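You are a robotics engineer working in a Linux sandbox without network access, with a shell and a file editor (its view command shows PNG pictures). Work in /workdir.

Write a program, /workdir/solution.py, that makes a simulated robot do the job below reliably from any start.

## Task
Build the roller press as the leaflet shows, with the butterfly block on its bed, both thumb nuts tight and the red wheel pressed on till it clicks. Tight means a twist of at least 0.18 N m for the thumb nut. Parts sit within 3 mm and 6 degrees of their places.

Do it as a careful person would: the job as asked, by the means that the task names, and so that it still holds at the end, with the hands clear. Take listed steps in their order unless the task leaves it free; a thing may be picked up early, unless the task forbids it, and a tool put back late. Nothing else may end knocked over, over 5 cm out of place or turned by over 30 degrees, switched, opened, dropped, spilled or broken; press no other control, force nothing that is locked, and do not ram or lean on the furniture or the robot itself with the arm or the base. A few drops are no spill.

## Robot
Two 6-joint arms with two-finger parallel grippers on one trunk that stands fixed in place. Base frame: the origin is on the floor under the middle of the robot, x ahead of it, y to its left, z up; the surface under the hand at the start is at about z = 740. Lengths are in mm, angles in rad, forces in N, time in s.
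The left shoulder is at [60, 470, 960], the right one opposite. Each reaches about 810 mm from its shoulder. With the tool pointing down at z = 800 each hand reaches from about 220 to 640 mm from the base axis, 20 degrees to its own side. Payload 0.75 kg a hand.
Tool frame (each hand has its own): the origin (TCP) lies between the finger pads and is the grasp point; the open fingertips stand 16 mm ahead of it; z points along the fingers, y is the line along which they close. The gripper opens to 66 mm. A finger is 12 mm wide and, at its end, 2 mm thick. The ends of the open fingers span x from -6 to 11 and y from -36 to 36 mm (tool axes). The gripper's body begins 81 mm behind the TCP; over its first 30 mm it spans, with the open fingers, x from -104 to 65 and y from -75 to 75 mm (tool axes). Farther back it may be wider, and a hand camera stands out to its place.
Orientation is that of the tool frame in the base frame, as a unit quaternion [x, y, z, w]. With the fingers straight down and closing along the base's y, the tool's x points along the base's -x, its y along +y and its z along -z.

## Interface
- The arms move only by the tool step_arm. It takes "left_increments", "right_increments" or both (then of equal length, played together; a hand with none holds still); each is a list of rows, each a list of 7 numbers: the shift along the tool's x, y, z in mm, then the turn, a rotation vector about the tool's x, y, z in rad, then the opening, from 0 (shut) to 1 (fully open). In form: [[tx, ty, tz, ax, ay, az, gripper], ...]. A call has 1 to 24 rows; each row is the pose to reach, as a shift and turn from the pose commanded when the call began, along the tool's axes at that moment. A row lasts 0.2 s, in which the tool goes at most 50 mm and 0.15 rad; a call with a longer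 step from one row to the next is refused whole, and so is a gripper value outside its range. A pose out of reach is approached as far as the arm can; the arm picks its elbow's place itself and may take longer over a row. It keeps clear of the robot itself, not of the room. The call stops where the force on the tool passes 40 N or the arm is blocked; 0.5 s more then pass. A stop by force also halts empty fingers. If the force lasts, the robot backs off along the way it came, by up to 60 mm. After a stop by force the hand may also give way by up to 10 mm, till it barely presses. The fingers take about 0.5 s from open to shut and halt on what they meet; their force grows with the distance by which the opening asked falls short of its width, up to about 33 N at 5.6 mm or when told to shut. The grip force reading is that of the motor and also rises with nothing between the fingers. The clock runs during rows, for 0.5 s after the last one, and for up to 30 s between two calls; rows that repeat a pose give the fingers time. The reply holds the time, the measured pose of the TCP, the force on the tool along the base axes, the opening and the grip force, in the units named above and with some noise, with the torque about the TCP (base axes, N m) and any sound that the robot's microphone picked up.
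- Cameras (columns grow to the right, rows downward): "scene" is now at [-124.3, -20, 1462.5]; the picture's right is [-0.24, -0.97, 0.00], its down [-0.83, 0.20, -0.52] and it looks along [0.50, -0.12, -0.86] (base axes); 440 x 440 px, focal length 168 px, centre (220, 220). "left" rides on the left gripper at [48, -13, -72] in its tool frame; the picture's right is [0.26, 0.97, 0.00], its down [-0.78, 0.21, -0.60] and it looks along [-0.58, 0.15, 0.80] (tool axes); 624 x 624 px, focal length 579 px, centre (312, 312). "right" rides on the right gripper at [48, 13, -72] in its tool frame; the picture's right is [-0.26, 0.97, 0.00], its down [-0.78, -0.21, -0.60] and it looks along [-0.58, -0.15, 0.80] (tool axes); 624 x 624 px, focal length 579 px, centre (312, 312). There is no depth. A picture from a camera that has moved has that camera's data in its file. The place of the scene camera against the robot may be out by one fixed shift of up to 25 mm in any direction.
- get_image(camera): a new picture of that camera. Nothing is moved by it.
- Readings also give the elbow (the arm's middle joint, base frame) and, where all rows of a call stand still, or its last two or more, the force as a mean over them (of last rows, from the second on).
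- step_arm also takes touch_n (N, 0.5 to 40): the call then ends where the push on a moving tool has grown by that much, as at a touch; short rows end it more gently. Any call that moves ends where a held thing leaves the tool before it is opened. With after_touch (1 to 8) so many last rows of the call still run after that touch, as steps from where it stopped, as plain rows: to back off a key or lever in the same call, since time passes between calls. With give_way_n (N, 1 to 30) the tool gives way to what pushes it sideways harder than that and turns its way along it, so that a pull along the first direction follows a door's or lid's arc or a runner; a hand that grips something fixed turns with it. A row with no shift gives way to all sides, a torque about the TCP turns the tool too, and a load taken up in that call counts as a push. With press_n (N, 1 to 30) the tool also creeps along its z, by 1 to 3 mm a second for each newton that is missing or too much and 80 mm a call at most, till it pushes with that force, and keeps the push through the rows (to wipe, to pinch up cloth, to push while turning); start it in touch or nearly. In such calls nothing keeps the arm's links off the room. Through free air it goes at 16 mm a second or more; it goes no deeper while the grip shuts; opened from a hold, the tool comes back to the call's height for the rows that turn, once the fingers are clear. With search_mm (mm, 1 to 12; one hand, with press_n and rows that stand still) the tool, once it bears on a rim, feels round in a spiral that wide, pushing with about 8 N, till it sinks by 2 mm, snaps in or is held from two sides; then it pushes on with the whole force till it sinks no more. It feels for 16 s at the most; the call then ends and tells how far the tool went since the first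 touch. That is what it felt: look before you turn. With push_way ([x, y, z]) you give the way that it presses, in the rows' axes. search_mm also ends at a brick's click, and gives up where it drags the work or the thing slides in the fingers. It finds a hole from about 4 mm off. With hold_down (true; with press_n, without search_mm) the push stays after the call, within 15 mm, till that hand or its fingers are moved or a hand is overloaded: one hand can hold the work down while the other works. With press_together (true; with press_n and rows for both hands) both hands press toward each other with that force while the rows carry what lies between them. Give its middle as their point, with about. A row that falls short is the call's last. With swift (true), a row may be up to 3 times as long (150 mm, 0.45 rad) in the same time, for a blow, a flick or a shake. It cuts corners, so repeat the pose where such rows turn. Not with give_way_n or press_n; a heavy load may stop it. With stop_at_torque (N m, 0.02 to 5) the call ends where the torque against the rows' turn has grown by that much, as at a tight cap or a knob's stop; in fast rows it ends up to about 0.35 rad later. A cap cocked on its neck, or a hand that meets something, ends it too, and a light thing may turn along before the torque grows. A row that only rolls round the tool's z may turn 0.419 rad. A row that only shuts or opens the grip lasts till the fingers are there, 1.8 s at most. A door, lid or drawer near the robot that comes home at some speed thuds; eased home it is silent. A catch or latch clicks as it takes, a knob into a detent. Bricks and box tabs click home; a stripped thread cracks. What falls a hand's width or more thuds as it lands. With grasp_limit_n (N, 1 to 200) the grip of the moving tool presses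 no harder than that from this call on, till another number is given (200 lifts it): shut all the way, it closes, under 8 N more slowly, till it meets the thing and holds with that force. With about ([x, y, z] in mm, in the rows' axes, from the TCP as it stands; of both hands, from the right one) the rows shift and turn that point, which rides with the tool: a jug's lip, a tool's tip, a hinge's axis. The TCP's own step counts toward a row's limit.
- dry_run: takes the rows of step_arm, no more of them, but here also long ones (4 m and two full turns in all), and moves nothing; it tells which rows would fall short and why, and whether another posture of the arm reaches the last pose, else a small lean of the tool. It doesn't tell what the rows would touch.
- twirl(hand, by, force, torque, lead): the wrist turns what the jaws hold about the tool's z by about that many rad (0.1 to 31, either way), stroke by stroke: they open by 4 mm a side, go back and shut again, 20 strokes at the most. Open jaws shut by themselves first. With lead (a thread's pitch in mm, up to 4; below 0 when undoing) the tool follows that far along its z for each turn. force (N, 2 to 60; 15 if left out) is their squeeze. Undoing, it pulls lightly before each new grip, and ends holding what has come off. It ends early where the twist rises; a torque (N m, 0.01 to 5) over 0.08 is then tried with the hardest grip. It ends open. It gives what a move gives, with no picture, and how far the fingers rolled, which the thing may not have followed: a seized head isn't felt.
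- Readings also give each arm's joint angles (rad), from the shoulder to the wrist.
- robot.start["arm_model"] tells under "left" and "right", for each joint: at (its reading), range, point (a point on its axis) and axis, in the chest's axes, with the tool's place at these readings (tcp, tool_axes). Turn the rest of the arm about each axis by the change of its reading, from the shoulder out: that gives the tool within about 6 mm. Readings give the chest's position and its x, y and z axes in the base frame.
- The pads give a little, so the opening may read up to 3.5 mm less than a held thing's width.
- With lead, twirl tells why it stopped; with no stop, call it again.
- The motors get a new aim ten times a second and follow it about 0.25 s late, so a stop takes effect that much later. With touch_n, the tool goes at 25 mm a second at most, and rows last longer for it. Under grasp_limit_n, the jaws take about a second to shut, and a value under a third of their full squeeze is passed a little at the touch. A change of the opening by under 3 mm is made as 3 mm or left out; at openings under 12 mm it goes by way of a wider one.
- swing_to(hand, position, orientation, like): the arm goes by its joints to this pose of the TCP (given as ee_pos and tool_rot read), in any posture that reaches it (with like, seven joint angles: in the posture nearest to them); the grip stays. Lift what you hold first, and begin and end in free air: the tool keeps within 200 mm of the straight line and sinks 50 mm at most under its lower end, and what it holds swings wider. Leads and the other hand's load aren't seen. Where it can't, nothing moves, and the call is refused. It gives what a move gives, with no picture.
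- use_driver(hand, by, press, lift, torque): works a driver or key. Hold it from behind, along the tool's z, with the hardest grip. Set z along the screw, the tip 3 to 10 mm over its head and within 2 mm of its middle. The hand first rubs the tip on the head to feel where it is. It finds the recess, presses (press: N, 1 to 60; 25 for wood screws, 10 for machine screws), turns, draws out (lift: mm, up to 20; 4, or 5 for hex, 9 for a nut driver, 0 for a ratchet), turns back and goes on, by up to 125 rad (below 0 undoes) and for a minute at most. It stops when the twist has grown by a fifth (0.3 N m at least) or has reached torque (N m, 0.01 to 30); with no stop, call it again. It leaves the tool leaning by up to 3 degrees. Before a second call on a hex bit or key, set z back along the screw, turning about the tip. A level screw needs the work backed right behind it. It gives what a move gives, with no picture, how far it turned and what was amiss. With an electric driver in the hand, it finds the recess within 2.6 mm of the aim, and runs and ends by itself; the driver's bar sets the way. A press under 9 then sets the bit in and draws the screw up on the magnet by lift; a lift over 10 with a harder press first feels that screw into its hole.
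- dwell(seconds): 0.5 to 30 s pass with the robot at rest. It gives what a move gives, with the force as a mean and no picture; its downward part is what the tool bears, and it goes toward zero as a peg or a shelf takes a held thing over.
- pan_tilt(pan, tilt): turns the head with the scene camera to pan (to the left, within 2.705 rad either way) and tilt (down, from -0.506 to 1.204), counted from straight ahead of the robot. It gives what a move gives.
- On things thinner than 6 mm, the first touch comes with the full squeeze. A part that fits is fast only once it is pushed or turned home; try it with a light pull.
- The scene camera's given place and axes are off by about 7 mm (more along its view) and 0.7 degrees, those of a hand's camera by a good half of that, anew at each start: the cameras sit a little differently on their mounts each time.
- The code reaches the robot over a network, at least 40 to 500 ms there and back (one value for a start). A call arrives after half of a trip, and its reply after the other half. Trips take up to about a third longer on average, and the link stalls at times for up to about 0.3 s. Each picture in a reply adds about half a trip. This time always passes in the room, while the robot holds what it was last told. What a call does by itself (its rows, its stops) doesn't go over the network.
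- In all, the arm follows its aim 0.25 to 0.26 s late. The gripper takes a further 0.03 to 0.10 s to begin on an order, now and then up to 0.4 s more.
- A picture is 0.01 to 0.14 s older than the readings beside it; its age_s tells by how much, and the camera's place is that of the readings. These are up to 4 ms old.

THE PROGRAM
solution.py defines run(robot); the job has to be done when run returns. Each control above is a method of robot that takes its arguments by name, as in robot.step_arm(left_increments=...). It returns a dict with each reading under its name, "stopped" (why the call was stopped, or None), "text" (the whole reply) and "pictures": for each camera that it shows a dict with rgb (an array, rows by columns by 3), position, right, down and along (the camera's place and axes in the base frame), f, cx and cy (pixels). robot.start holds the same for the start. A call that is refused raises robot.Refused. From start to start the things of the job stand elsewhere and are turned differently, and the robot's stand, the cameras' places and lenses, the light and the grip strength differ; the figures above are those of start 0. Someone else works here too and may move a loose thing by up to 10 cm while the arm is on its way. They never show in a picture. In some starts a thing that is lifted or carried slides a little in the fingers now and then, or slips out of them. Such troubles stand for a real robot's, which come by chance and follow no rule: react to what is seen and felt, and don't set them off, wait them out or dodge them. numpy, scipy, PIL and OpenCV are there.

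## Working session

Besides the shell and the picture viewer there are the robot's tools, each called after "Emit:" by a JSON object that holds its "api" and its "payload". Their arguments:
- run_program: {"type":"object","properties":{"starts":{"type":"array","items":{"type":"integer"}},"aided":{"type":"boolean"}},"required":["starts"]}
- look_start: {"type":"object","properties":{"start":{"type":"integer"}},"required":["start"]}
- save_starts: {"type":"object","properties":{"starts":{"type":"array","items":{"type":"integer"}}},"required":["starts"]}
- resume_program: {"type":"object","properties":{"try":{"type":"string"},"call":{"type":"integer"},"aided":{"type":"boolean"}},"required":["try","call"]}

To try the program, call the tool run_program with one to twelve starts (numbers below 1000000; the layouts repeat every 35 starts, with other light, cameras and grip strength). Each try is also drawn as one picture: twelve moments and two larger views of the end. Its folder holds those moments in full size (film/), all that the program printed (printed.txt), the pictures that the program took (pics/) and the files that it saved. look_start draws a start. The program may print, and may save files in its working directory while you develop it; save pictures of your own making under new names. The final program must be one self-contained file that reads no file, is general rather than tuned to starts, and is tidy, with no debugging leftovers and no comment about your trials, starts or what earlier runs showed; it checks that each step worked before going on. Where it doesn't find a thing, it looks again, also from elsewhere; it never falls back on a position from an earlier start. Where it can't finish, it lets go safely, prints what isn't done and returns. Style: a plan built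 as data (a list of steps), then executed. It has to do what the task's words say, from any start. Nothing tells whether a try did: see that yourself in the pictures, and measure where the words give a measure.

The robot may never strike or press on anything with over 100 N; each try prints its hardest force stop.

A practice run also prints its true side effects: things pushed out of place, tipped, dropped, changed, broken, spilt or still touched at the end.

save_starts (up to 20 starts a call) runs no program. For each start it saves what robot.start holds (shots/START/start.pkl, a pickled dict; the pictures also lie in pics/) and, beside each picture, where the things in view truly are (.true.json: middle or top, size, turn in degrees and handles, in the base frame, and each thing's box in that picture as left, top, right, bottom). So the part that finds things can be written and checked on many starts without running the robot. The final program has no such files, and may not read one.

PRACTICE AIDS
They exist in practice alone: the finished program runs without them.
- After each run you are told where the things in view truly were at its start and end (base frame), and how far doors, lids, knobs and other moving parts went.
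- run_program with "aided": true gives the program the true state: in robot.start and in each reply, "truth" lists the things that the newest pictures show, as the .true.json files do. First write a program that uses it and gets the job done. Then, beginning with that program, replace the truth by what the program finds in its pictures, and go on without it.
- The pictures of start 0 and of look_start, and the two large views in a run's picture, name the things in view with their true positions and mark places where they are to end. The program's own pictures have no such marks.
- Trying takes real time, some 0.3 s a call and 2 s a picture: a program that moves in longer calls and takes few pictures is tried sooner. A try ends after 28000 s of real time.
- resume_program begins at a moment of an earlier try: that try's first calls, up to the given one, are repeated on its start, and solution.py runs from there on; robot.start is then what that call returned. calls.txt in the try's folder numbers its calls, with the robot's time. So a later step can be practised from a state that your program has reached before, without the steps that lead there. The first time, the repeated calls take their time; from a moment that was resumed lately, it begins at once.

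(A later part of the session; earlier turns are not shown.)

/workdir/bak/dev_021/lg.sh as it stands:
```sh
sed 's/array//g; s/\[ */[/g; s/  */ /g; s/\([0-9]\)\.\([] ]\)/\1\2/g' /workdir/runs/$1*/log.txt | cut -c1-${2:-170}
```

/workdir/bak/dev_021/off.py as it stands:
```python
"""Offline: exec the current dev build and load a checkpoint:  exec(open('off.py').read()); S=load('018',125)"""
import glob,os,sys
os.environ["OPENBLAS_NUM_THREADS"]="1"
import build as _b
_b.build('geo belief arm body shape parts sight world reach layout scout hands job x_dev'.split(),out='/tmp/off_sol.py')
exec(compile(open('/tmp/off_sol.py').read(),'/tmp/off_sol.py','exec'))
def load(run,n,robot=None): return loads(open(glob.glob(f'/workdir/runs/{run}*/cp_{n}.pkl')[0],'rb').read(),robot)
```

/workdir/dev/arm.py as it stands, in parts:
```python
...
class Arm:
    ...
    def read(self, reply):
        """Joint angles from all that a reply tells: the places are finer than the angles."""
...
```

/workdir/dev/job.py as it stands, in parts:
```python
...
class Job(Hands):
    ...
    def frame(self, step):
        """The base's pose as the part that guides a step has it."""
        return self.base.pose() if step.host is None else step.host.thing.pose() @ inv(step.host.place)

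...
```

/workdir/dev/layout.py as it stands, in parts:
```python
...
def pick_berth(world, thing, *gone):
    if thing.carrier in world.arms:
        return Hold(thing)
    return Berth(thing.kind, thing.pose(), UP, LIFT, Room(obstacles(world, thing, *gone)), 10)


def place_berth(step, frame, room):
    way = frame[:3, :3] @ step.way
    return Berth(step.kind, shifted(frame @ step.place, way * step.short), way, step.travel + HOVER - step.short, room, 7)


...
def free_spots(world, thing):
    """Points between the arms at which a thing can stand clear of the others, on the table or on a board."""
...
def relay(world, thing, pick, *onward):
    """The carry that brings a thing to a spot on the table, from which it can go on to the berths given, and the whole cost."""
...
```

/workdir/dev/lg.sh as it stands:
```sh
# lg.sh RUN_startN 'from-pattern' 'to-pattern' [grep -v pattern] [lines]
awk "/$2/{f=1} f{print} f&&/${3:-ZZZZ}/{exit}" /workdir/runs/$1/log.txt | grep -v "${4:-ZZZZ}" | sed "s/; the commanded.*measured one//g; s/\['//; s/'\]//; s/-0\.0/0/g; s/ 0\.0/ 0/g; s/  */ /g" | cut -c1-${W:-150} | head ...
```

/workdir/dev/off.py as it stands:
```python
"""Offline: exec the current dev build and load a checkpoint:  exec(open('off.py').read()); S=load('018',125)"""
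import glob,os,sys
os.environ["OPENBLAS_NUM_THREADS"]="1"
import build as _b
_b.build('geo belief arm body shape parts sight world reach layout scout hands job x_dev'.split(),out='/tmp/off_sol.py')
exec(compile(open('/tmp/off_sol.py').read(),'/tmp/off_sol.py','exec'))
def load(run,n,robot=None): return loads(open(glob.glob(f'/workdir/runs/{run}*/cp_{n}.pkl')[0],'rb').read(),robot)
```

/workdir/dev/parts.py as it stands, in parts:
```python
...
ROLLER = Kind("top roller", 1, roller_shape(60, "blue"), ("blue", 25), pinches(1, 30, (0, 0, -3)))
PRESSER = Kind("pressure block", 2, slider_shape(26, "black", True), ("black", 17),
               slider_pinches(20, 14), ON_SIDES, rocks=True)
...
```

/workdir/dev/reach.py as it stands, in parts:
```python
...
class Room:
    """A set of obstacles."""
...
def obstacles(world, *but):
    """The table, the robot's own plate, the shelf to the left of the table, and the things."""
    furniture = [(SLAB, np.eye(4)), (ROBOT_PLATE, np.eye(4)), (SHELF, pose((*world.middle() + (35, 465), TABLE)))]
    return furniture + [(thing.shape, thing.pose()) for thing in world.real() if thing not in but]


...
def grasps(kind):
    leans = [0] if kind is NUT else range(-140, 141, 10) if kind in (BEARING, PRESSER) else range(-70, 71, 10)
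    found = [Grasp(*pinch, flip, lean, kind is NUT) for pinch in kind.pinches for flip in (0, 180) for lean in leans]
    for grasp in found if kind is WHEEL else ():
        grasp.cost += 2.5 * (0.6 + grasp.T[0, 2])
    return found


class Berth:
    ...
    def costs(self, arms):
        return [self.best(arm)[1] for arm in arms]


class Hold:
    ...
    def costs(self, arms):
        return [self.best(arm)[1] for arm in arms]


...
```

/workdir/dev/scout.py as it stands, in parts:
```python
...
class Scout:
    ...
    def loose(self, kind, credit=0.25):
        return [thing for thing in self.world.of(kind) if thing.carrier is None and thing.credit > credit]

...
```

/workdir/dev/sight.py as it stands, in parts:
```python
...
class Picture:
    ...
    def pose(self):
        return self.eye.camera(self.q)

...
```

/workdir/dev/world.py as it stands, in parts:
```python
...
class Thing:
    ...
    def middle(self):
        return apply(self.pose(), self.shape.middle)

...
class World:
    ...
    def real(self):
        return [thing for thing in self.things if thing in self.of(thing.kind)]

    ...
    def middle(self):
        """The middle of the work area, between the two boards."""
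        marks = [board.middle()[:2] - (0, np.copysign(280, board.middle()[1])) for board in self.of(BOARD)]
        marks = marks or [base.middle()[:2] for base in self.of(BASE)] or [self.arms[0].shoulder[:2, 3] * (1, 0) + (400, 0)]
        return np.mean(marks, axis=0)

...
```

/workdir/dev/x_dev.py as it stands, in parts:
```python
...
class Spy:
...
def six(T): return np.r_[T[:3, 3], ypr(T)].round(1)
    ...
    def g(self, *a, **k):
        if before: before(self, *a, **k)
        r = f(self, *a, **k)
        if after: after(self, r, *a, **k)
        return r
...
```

View /tmp/a.png

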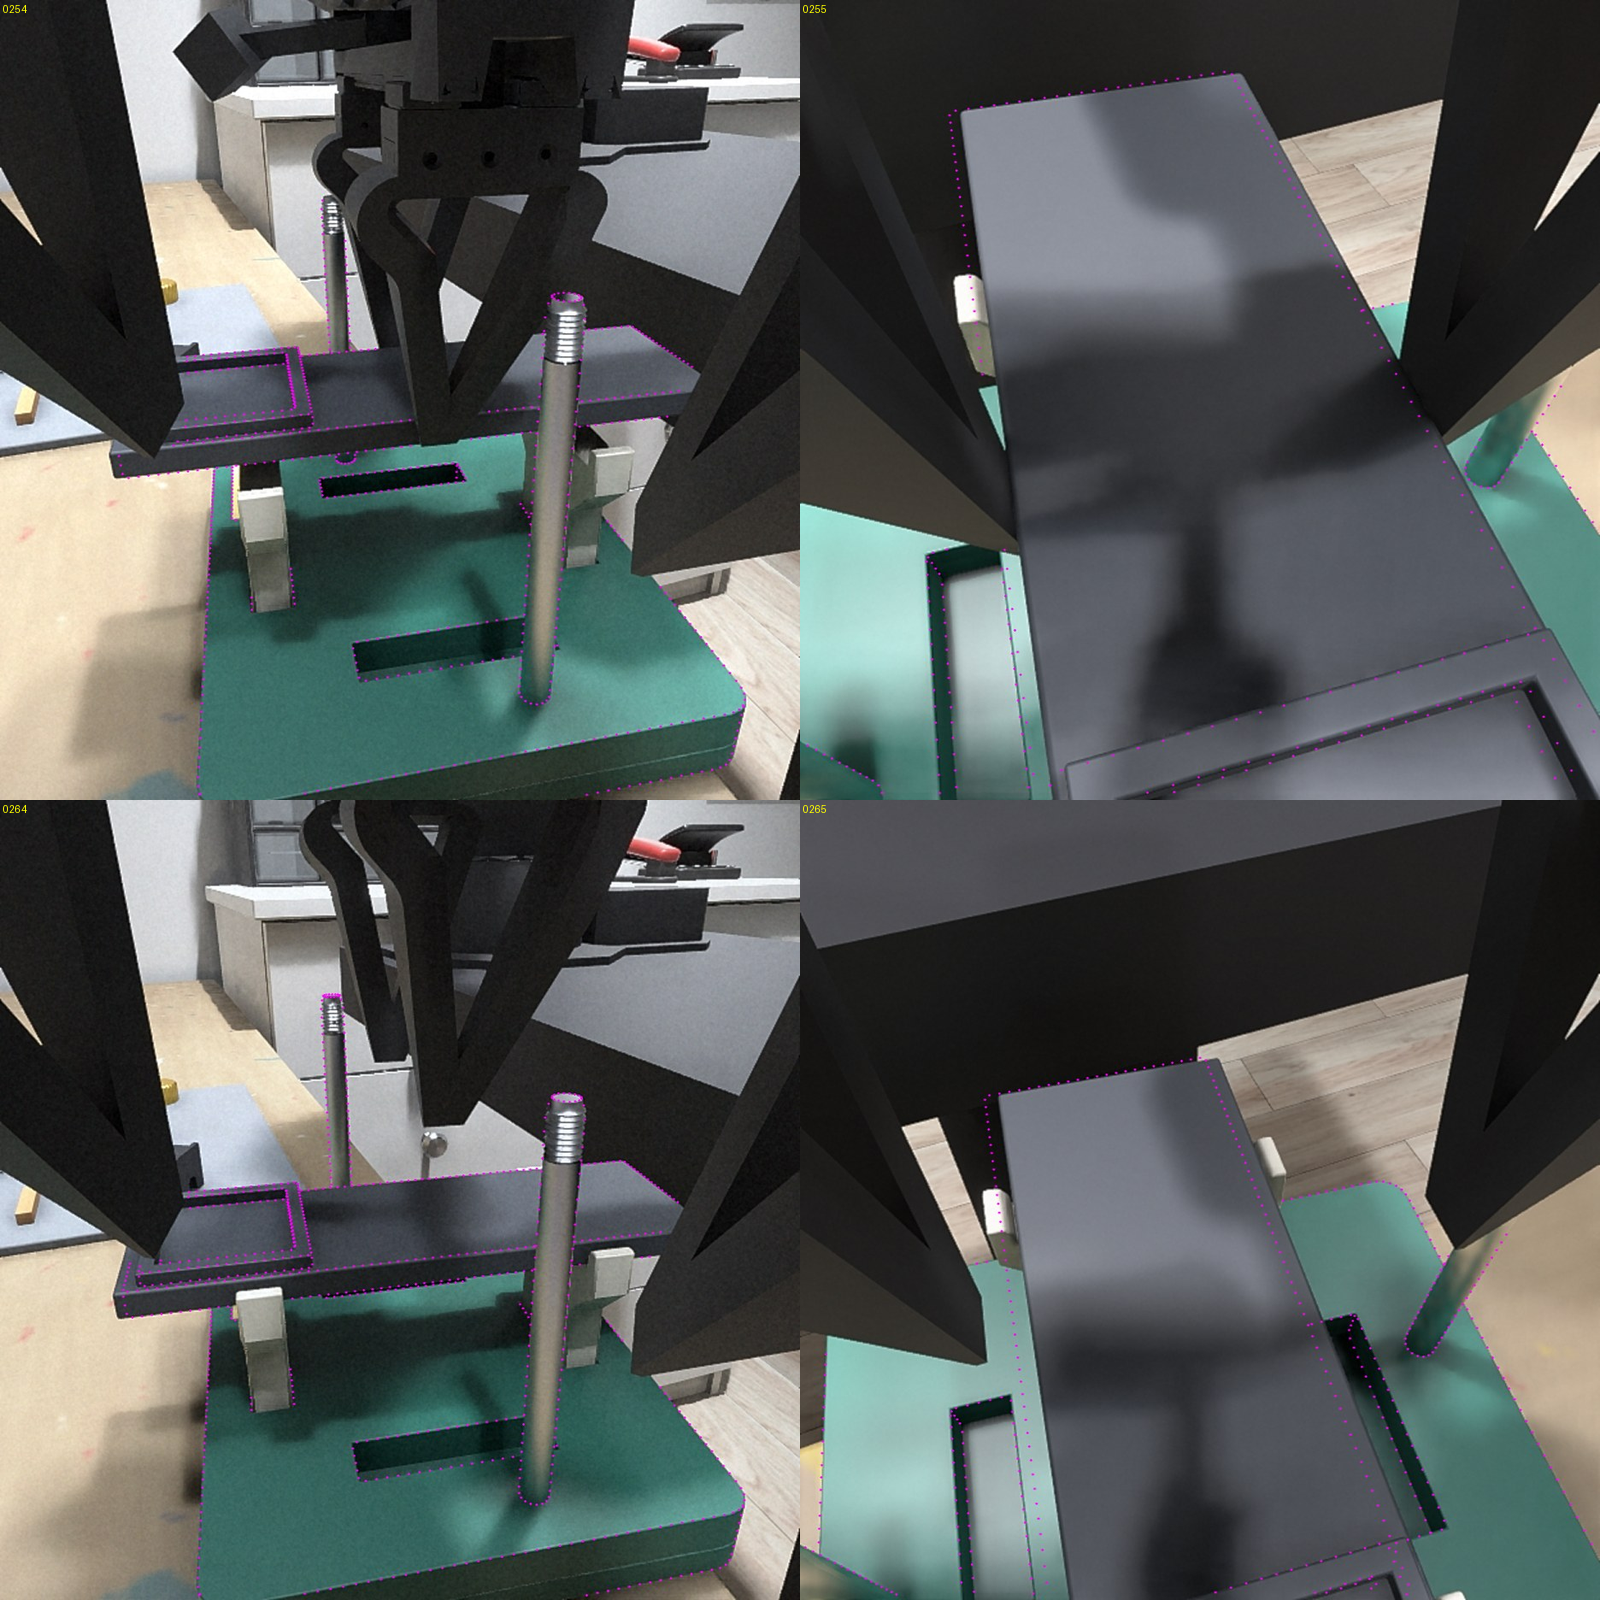

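```bash
cd /workdir/dev; cat /tmp/rep.out; ls ../runs/026_start11/cp* ../runs/026_start7/cp* | xargs -n1 basename | tr '\n' ' '; cat > /tmp/t.py <<'E'
exec(open('off.py').read())
S=load('026_start7',378)
for t in S.world.things:
    if t.kind is PRESSER: print(six(t.pose()),t.credit,t.carrier)
t=[t for t in S.loose(PRESSER) if abs(t.pose()[2,2])<.7]
for t in t:
    b=pick_berth(S.world,t);c=np.min(b.costs(S.world.arms),0)
    print([(g.width,g.lean,round(x,1)) for g,x in zip(grasps(PRESSER),c) if x<99])
    print([(o.kind.name,np.linalg.norm(o.middle()-t.middle()).round()) for o in S.world.real() if np.linalg.norm(o.middle()-t.middle())<130])
    st=S.steps[11];place=place_berth(st,S.frame(st),Room(obstacles(S.world,t)))
    print('place',[(g.width,g.lean,round(x,1)) for g,x in zip(grasps(PRESSER),np.min(place.costs(S.world.arms),0)) if x<99])
    print(relay(S.world,t,b,place),len(free_spots(S.world,t)))
import glob
n=sorted(int(f.split('cp_')[1][:-4]) for f in glob.glob('/workdir/runs/026_start11/cp_*'))[-1]
S=load('026_start11',n);t=S.loose(ROLLER)[0];print(six(t.pose()))
b=pick_berth(S.world,t);print([(g.lean,round(x,1)) for g,x in zip(grasps(ROLLER),np.min(b.costs(S.world.arms),0)) if x<99])
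print([(o.kind.name,o.middle().round(),round(o.credit,2)) for o in S.world.real() if np.linalg.norm(o.middle()-t.middle())<100])
st=S.steps[9];place=place_berth(st,S.frame(st),Room(obstacles(S.world,t)))
print('place',[(g.lean,round(x,1)) for g,x in zip(grasps(ROLLER),np.min(place.costs(S.world.arms),0)) if x<99])
E
python3 - < /tmp/t.py 2>&1 | cut -c1-700; cat fakeworld.py flow.py
```

```text
0 40s all at view 17: weak thumb nut 0.42 | other: 
1 45s all at view 18: weak bed rest 0.49 | other: wheel:1.00
2 34s all at view 12: MISS press base weak butterfly block 0.46 | other: base:0.90 wheel:1.00
3 46s all at view 15: weak bearing 0.46 | other: wheel:1.00
4 40s all at view 16: | other: 
5 29s all at view 13: | other: 
6 46s all at view None: MISS brass bearing | other: wheel:1.00
7 37s all at view 10: | other: wheel:0.96 cheek:0.17
cp_125.pkl cp_177.pkl cp_230.pkl cp_265.pkl cp_301.pkl cp_336.pkl cp_106.pkl cp_141.pkl cp_241.pkl cp_276.pkl cp_311.pkl cp_343.pkl cp_378.pkl [ 375.7 -415.4  747.6   -2.8   -0.4   34.8] 0.7531345420581826 None
[ 388.1 -198.4  751.1 -108.8   89.8  -10.3] 0.5632324443270783 None
[(26, 70, np.float64(0.0)), (26, 80, np.float64(0.0)), (26, 90, np.float64(0.0)), (26, 100, np.float64(0.0)), (26, 110, np.float64(0.0)), (26, 120, np.float64(0.0)), (26, 130, np.float64(0.0)), (26, -140, np.float64(0.0)), (26, -130, np.float64(0.0)), (26, -120, np.float64(0.0)), (26, -110, np.float64(0.0)), (26, -100, np.float64(0.0)), (26, -90, np.float64(0.0)), (26, -80, np.float64(0.0)), (26, -70, np.float64(0.0))]
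[('thumb nut', np.float64(118.0)), ('pressure block', np.float64(0.0))]
place [(21, -50, np.float64(2.1)), (21, -40, np.float64(1.7)), (21, -30, np.float64(1.9)), (21, -20, np.float64(1.4)), (21, -10, np.float64(1.4)), (21, 0, np.float64(1.8)), (21, 10, np.float64(1.3)), (21, 20, np.float64(1.4)), (21, 30, np.float64(1.8)), (21, 40, np.float64(1.7)), (21, -50, np.float64(2.1)), (21, -40, np.float64(1.7)), (21, -30, np.float64(1.9)), (21, -20, np.float64(1.4)), (21, -10, np.float64(1.4)), (21, 0, np.float64(1.8)), (21, 10, np.float64(1.3)), (21, 20, np.float64(1.4)), (21, 30, np.float64(1.8)), (21, 40, np.float64(1.7)), (21, -50, np.float64(1.7)), (21, -40, np.float64(2.1)), (21, -30, np.float64(2.3)), (21, -10, np.float64(1.9)), (21, 0, np.float64(1.8)), (21, 10
(inf, None) 113
[403.1 286.9 762.5  -0.1  -0.1  84.5]
[]
[('board', array([412., 245., 757.]), np.float64(0.68)), ('top roller', array([403., 287., 763.]), 1), ('drive roller', array([461., 263., 761.]), 1)]
place [(-30, np.float64(0.9)), (-20, np.float64(0.0)), (-10, np.float64(0.0)), (0, np.float64(0.0)), (10, np.float64(0.0)), (20, np.float64(0.0)), (30, np.float64(2.8)), (-30, np.float64(0.9)), (-20, np.float64(0.0)), (-10, np.float64(0.0)), (0, np.float64(0.0)), (10, np.float64(0.0)), (20, np.float64(0.0)), (30, np.float64(2.8))]
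from dv import *
from layout import *
from truth import *
def world_of(i):
    B=fake(pickle.load(open(f'/workdir/shots/{i}/start.pkl','rb')));W=World(B.belief,B.arms);o=origin(i)
    T=truth(i)
    def add(k,P): t=Thing(k,B.belief,P,spread(1,1));t.credit=1;W.things.append(t)
    ch=[t for t in T if t['name']=='slotted cheek'][0];yl=ch['yaw']
    for t in T:
        k=kind_of(t['name'])
        if k is None or k is WHEEL: continue
        R=rot('z',yl if k in(DRIVE,ROLLER) else t['yaw'])
        if t['tilt']>60 and k is PRESSER: R=rot('z',t['yaw'])@rot('x',90)
        P=pose(t['centre']-R@k.shape.middle,R)
        if k.rocks: P[2,3]=max(P[2,3],740)+(3 if 4<t['tilt']<60 else 0)
        add(k,P)
    top=W.of(ROLLER)[0].pose()
    add(WHEEL,top@pose((124,-5,10)))
    add(BOARD,top@pose((40,55,-21),rot('z',90)));add(BOARD,pose((o[0],o[1]-280,740)));add(LEAFLET,pose((o[0]+190,o[1]+30,740)))
    return B,W
"""Flow test with a perfect kinematic robot and no vision:  python3 flow.py layouts..."""
from fakeworld import *
from job import *
import job as J, hands as H, traceback
class F: quality=.8;share=.8;good=True;surprise=0
World.match=World.examine=lambda s,p,t:F
Scout.look=lambda s,e:None
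Arm.pressing=lambda s,q,p,f:q+s.lead(q,s.way)
Arm.learn=lambda *a:None
Body.regain=lambda *a:None
Body.jiggle=lambda *a,**k:None
Body.twirl=lambda s,a,*r:(setattr(a,'opening',33),setattr(a,'width',33),'twist')[2]
Job.entered=lambda s,st:True
ck=Job.check
Job.check=lambda s,st:st.kind is WHEEL or ck(s,st)
Arm.lag=lambda s:np.zeros(6)
LOG=[]
def send(self,aims):
    for a,rows in aims.items():
        P=chain(np.array([a.aim,*rows]))[-1]
        d=np.array([untwist(inv(x)@y) for x,y in zip(P,P[1:])])
        assert np.linalg.norm(d[:,:3],axis=1).max()<50 and np.linalg.norm(d[:,3:],axis=1).max()<.15,'row too long'
        S.clock+=.2*len(rows)+.8*(1+len(rows)//24)
        a.aim=rows[-1];q=a.aim
        for _ in range(3): q=a.aim-a.lead(q,a.way)
        a.q=q
        if a.opening==0 and a.width>0 and not S.held(a):
            a.width=getattr(a,'want',0);a.want=0
        elif a.opening>0: a.width=a.opening
        f=traceback.extract_stack()
        names=[x.name for x in f]
        if 'travel' not in names and not S.held(a) and 'bear_on' not in names and 'take' not in names and 'grip' not in names and 'relax' not in names and 'press' not in names:
            g=S.room(a).gap(movers(a,a.q,[]),2)
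            if g<.5: LOG.append(f'!{names[-4]}{g:.1f}')
Body.send=send
tk=Hands.take
def take(s,a,t,b,k):
    a.want=b.options[k][0].width;LOG.append(f'{a.name[0]}{b.options[k][0].lean}');tk(s,a,t,b,k)
Hands.take=take
at=Job.attend
def attend(s,st):
    at(s,st);LOG.append(f'q{st.thing.carrier.q[2]:.2f}'+('' if len(s.eyes)>1 else '-BLIND'))
Job.attend=attend
for i in map(int,sys.argv[1:]):
    t0=time.time();B,W=world_of(i)
    class R:
        start=B.robot.start
        class Refused(Exception): pass
    S=Job(R);S.body,S.world,S.belief,S.clock=B,W,B.belief,0
    S.lenses={a:Picture(R.start['pictures'][a.name],a,[]) for a in B.arms}
    W.of(BASE)[0].place.value[2,3]=742
    for a in B.arms: B.follow(a,[parked(a)])
    W.stands=[apply(t.pose(),t.shape.corners) for t in W.real() if t.kind in (CHEEK,REST,DRIVE,ROLLER,WHEEL,BED,BRIDGE)]
    LOG.clear();ok=S.persist(S.site_base,2)
    for st in S.steps:
        LOG.append('|'+st.kind.name[:2])
        if not S.loose(st.kind):
            t=Thing(st.kind,S.belief,st.place,spread(1,1));t.carrier=S.base;t.credit=2;W.things.append(t);st.thing=t;LOG.append('?');continue
        if not (ok:=ok and S.persist(lambda:S.fit(st),2)): break
    S.persist(S.stand_clear,1)
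    print(i,ok,' '.join(LOG),f'{S.clock:.0f}s cpu{time.time()-t0:.0f}',flush=True)
```

```bash
cd /workdir/dev; cat /tmp/rep.out | tail -4; grep -h "STOP" ../runs/026_start*/log.txt | sed 's/^\[[0-9 ]*\] //' | cut -c1-420 | sort | uniq | head -6; echo; W=220 sh lg.sh 026_start5 'DONE cheek' 'take' 'ZZZ' 8;  grep -n "swing" ../runs/026_start5/calls.txt | head -5; python3 - <<'E'
import numpy as np
np.set_printoptions(precision=3,suppress=True,linewidth=200)
M=np.loadtxt('/workdir/runs/026_start6/motors.txt')
for r in M[(M[:,0]>=88)&(M[:,0]<=97)]: print(int(r[0]),r[2:8],(1000*(r[8:14]-r[2:8])).round(),r[20:23],r[-1])
E
```

```text
6 46s all at view None: MISS brass bearing | other: wheel:1.00
7 37s all at view 10: | other: wheel:0.96 cheek:0.17
8 49s all at view 15: | other: 
9 55s all at view 17: | other: 
step_arm {} STOP:stopped in row 4 (right hand): the force on the tool passed its limit at 43 N (the readings are from after the stop); the commanded pose is now the measured one stops so far: 2, the hardest at 44 N|stopped in row 4 (right hand): the force on the tool passed its limit at 43 N (the readings are from after the stop); the commanded pose is now the measured one
step_arm {} STOP:stopped in row 4 (right hand): the force on the tool passed its limit at 44 N (the readings are from after the stop); the commanded pose is now the measured one stops so far: 1, the hardest at 44 N|stopped in row 4 (right hand): the force on the tool passed its limit at 44 N (the readings are from after the stop); the commanded pose is now the measured one
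step_arm {} STOP:stopped in row 5 (right hand): the force on the tool passed its limit at 42 N (the readings are from after the stop); the commanded pose is now the measured one stops so far: 2, the hardest at 44 N|stopped in row 5 (right hand): the force on the tool passed its limit at 42 N (the readings are from after the stop); the commanded pose is now the measured one
step_arm {} STOP:stopped in row 5 (right hand): the force on the tool passed its limit at 44 N (the readings are from after the stop); the commanded pose is now the measured one stops so far: 1, the hardest at 44 N|stopped in row 5 (right hand): the force on the tool passed its limit at 44 N (the readings are from after the stop); the commanded pose is now the measured one
twirl {'hand': 'left', 'by': 12, 'lead': 1.25, 'torque': 0.3} STOP:the arm has no room for the strokes fingers rolled: 3.368|strokes: 6|stopped: the arm has no room for the strokes
twirl {'hand': 'left', 'by': 12, 'lead': 1.25, 'torque': 0.3} STOP:the arm has no room for the strokes fingers rolled: 5.864|strokes: 6|stopped: the arm has no room for the strokes

[174 310] DONE cheek off -0.1 -0.3 0.5 0.1 0 0.1
[174 310] CHECKPOINT cheek cpu 56
[174 310] STEP 1 cheek
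[174 310] take left cheek lean 0 w 56 553.0 206.3 746.3 0 -0.1 90.2
1:1 0.8 s swing_to
4:4 6.6 s swing_to
265:265 485.9 s swing_to
269:269 549.6 s swing_to
273:273 626.1 s swing_to
89 [ 0.86   0.748  1.102 -0.328  1.115 -2.107] [  1.  -6. -18.   1.   7.  -7.] [-1.7 -1.6  1. ] 66.0
90 [ 0.85   0.827  1.168 -0.354  0.998 -2.061] [ 0. -4. -7.  2. -2. -1.] [-0.3 -0.7  3.1] 66.0
92 [ 0.85   0.885  1.111 -0.357  0.972 -2.07 ] [ -4.   7. -14.   2.  -5.   1.] [-8.4 -8.3  9.6] 19.0
94 [ 0.847  0.905  1.075 -0.353  0.951 -2.091] [-14.  38.  -3.  -4.  -4.  26.] [-16.3 -15.4  26.7] 19.0
95 [ 0.846  0.928  1.026 -0.332  1.014 -2.124] [-22.  39.   6.  -6.  -3.  31.] [-17.1 -15.   26.3] 19.0
96 [ 0.845  0.926  1.028 -0.331  1.013 -2.114] [-14. -14.  -1.  -4.  -1.   8.] [-4.1 -3.3  0.5] 19.0
97 [ 0.832  0.926  1.035 -0.335  1.004 -2.108] [ -1. -14.  -8.  -0.   8.   2.] [1.1 1.4 0.5] 0.0
```

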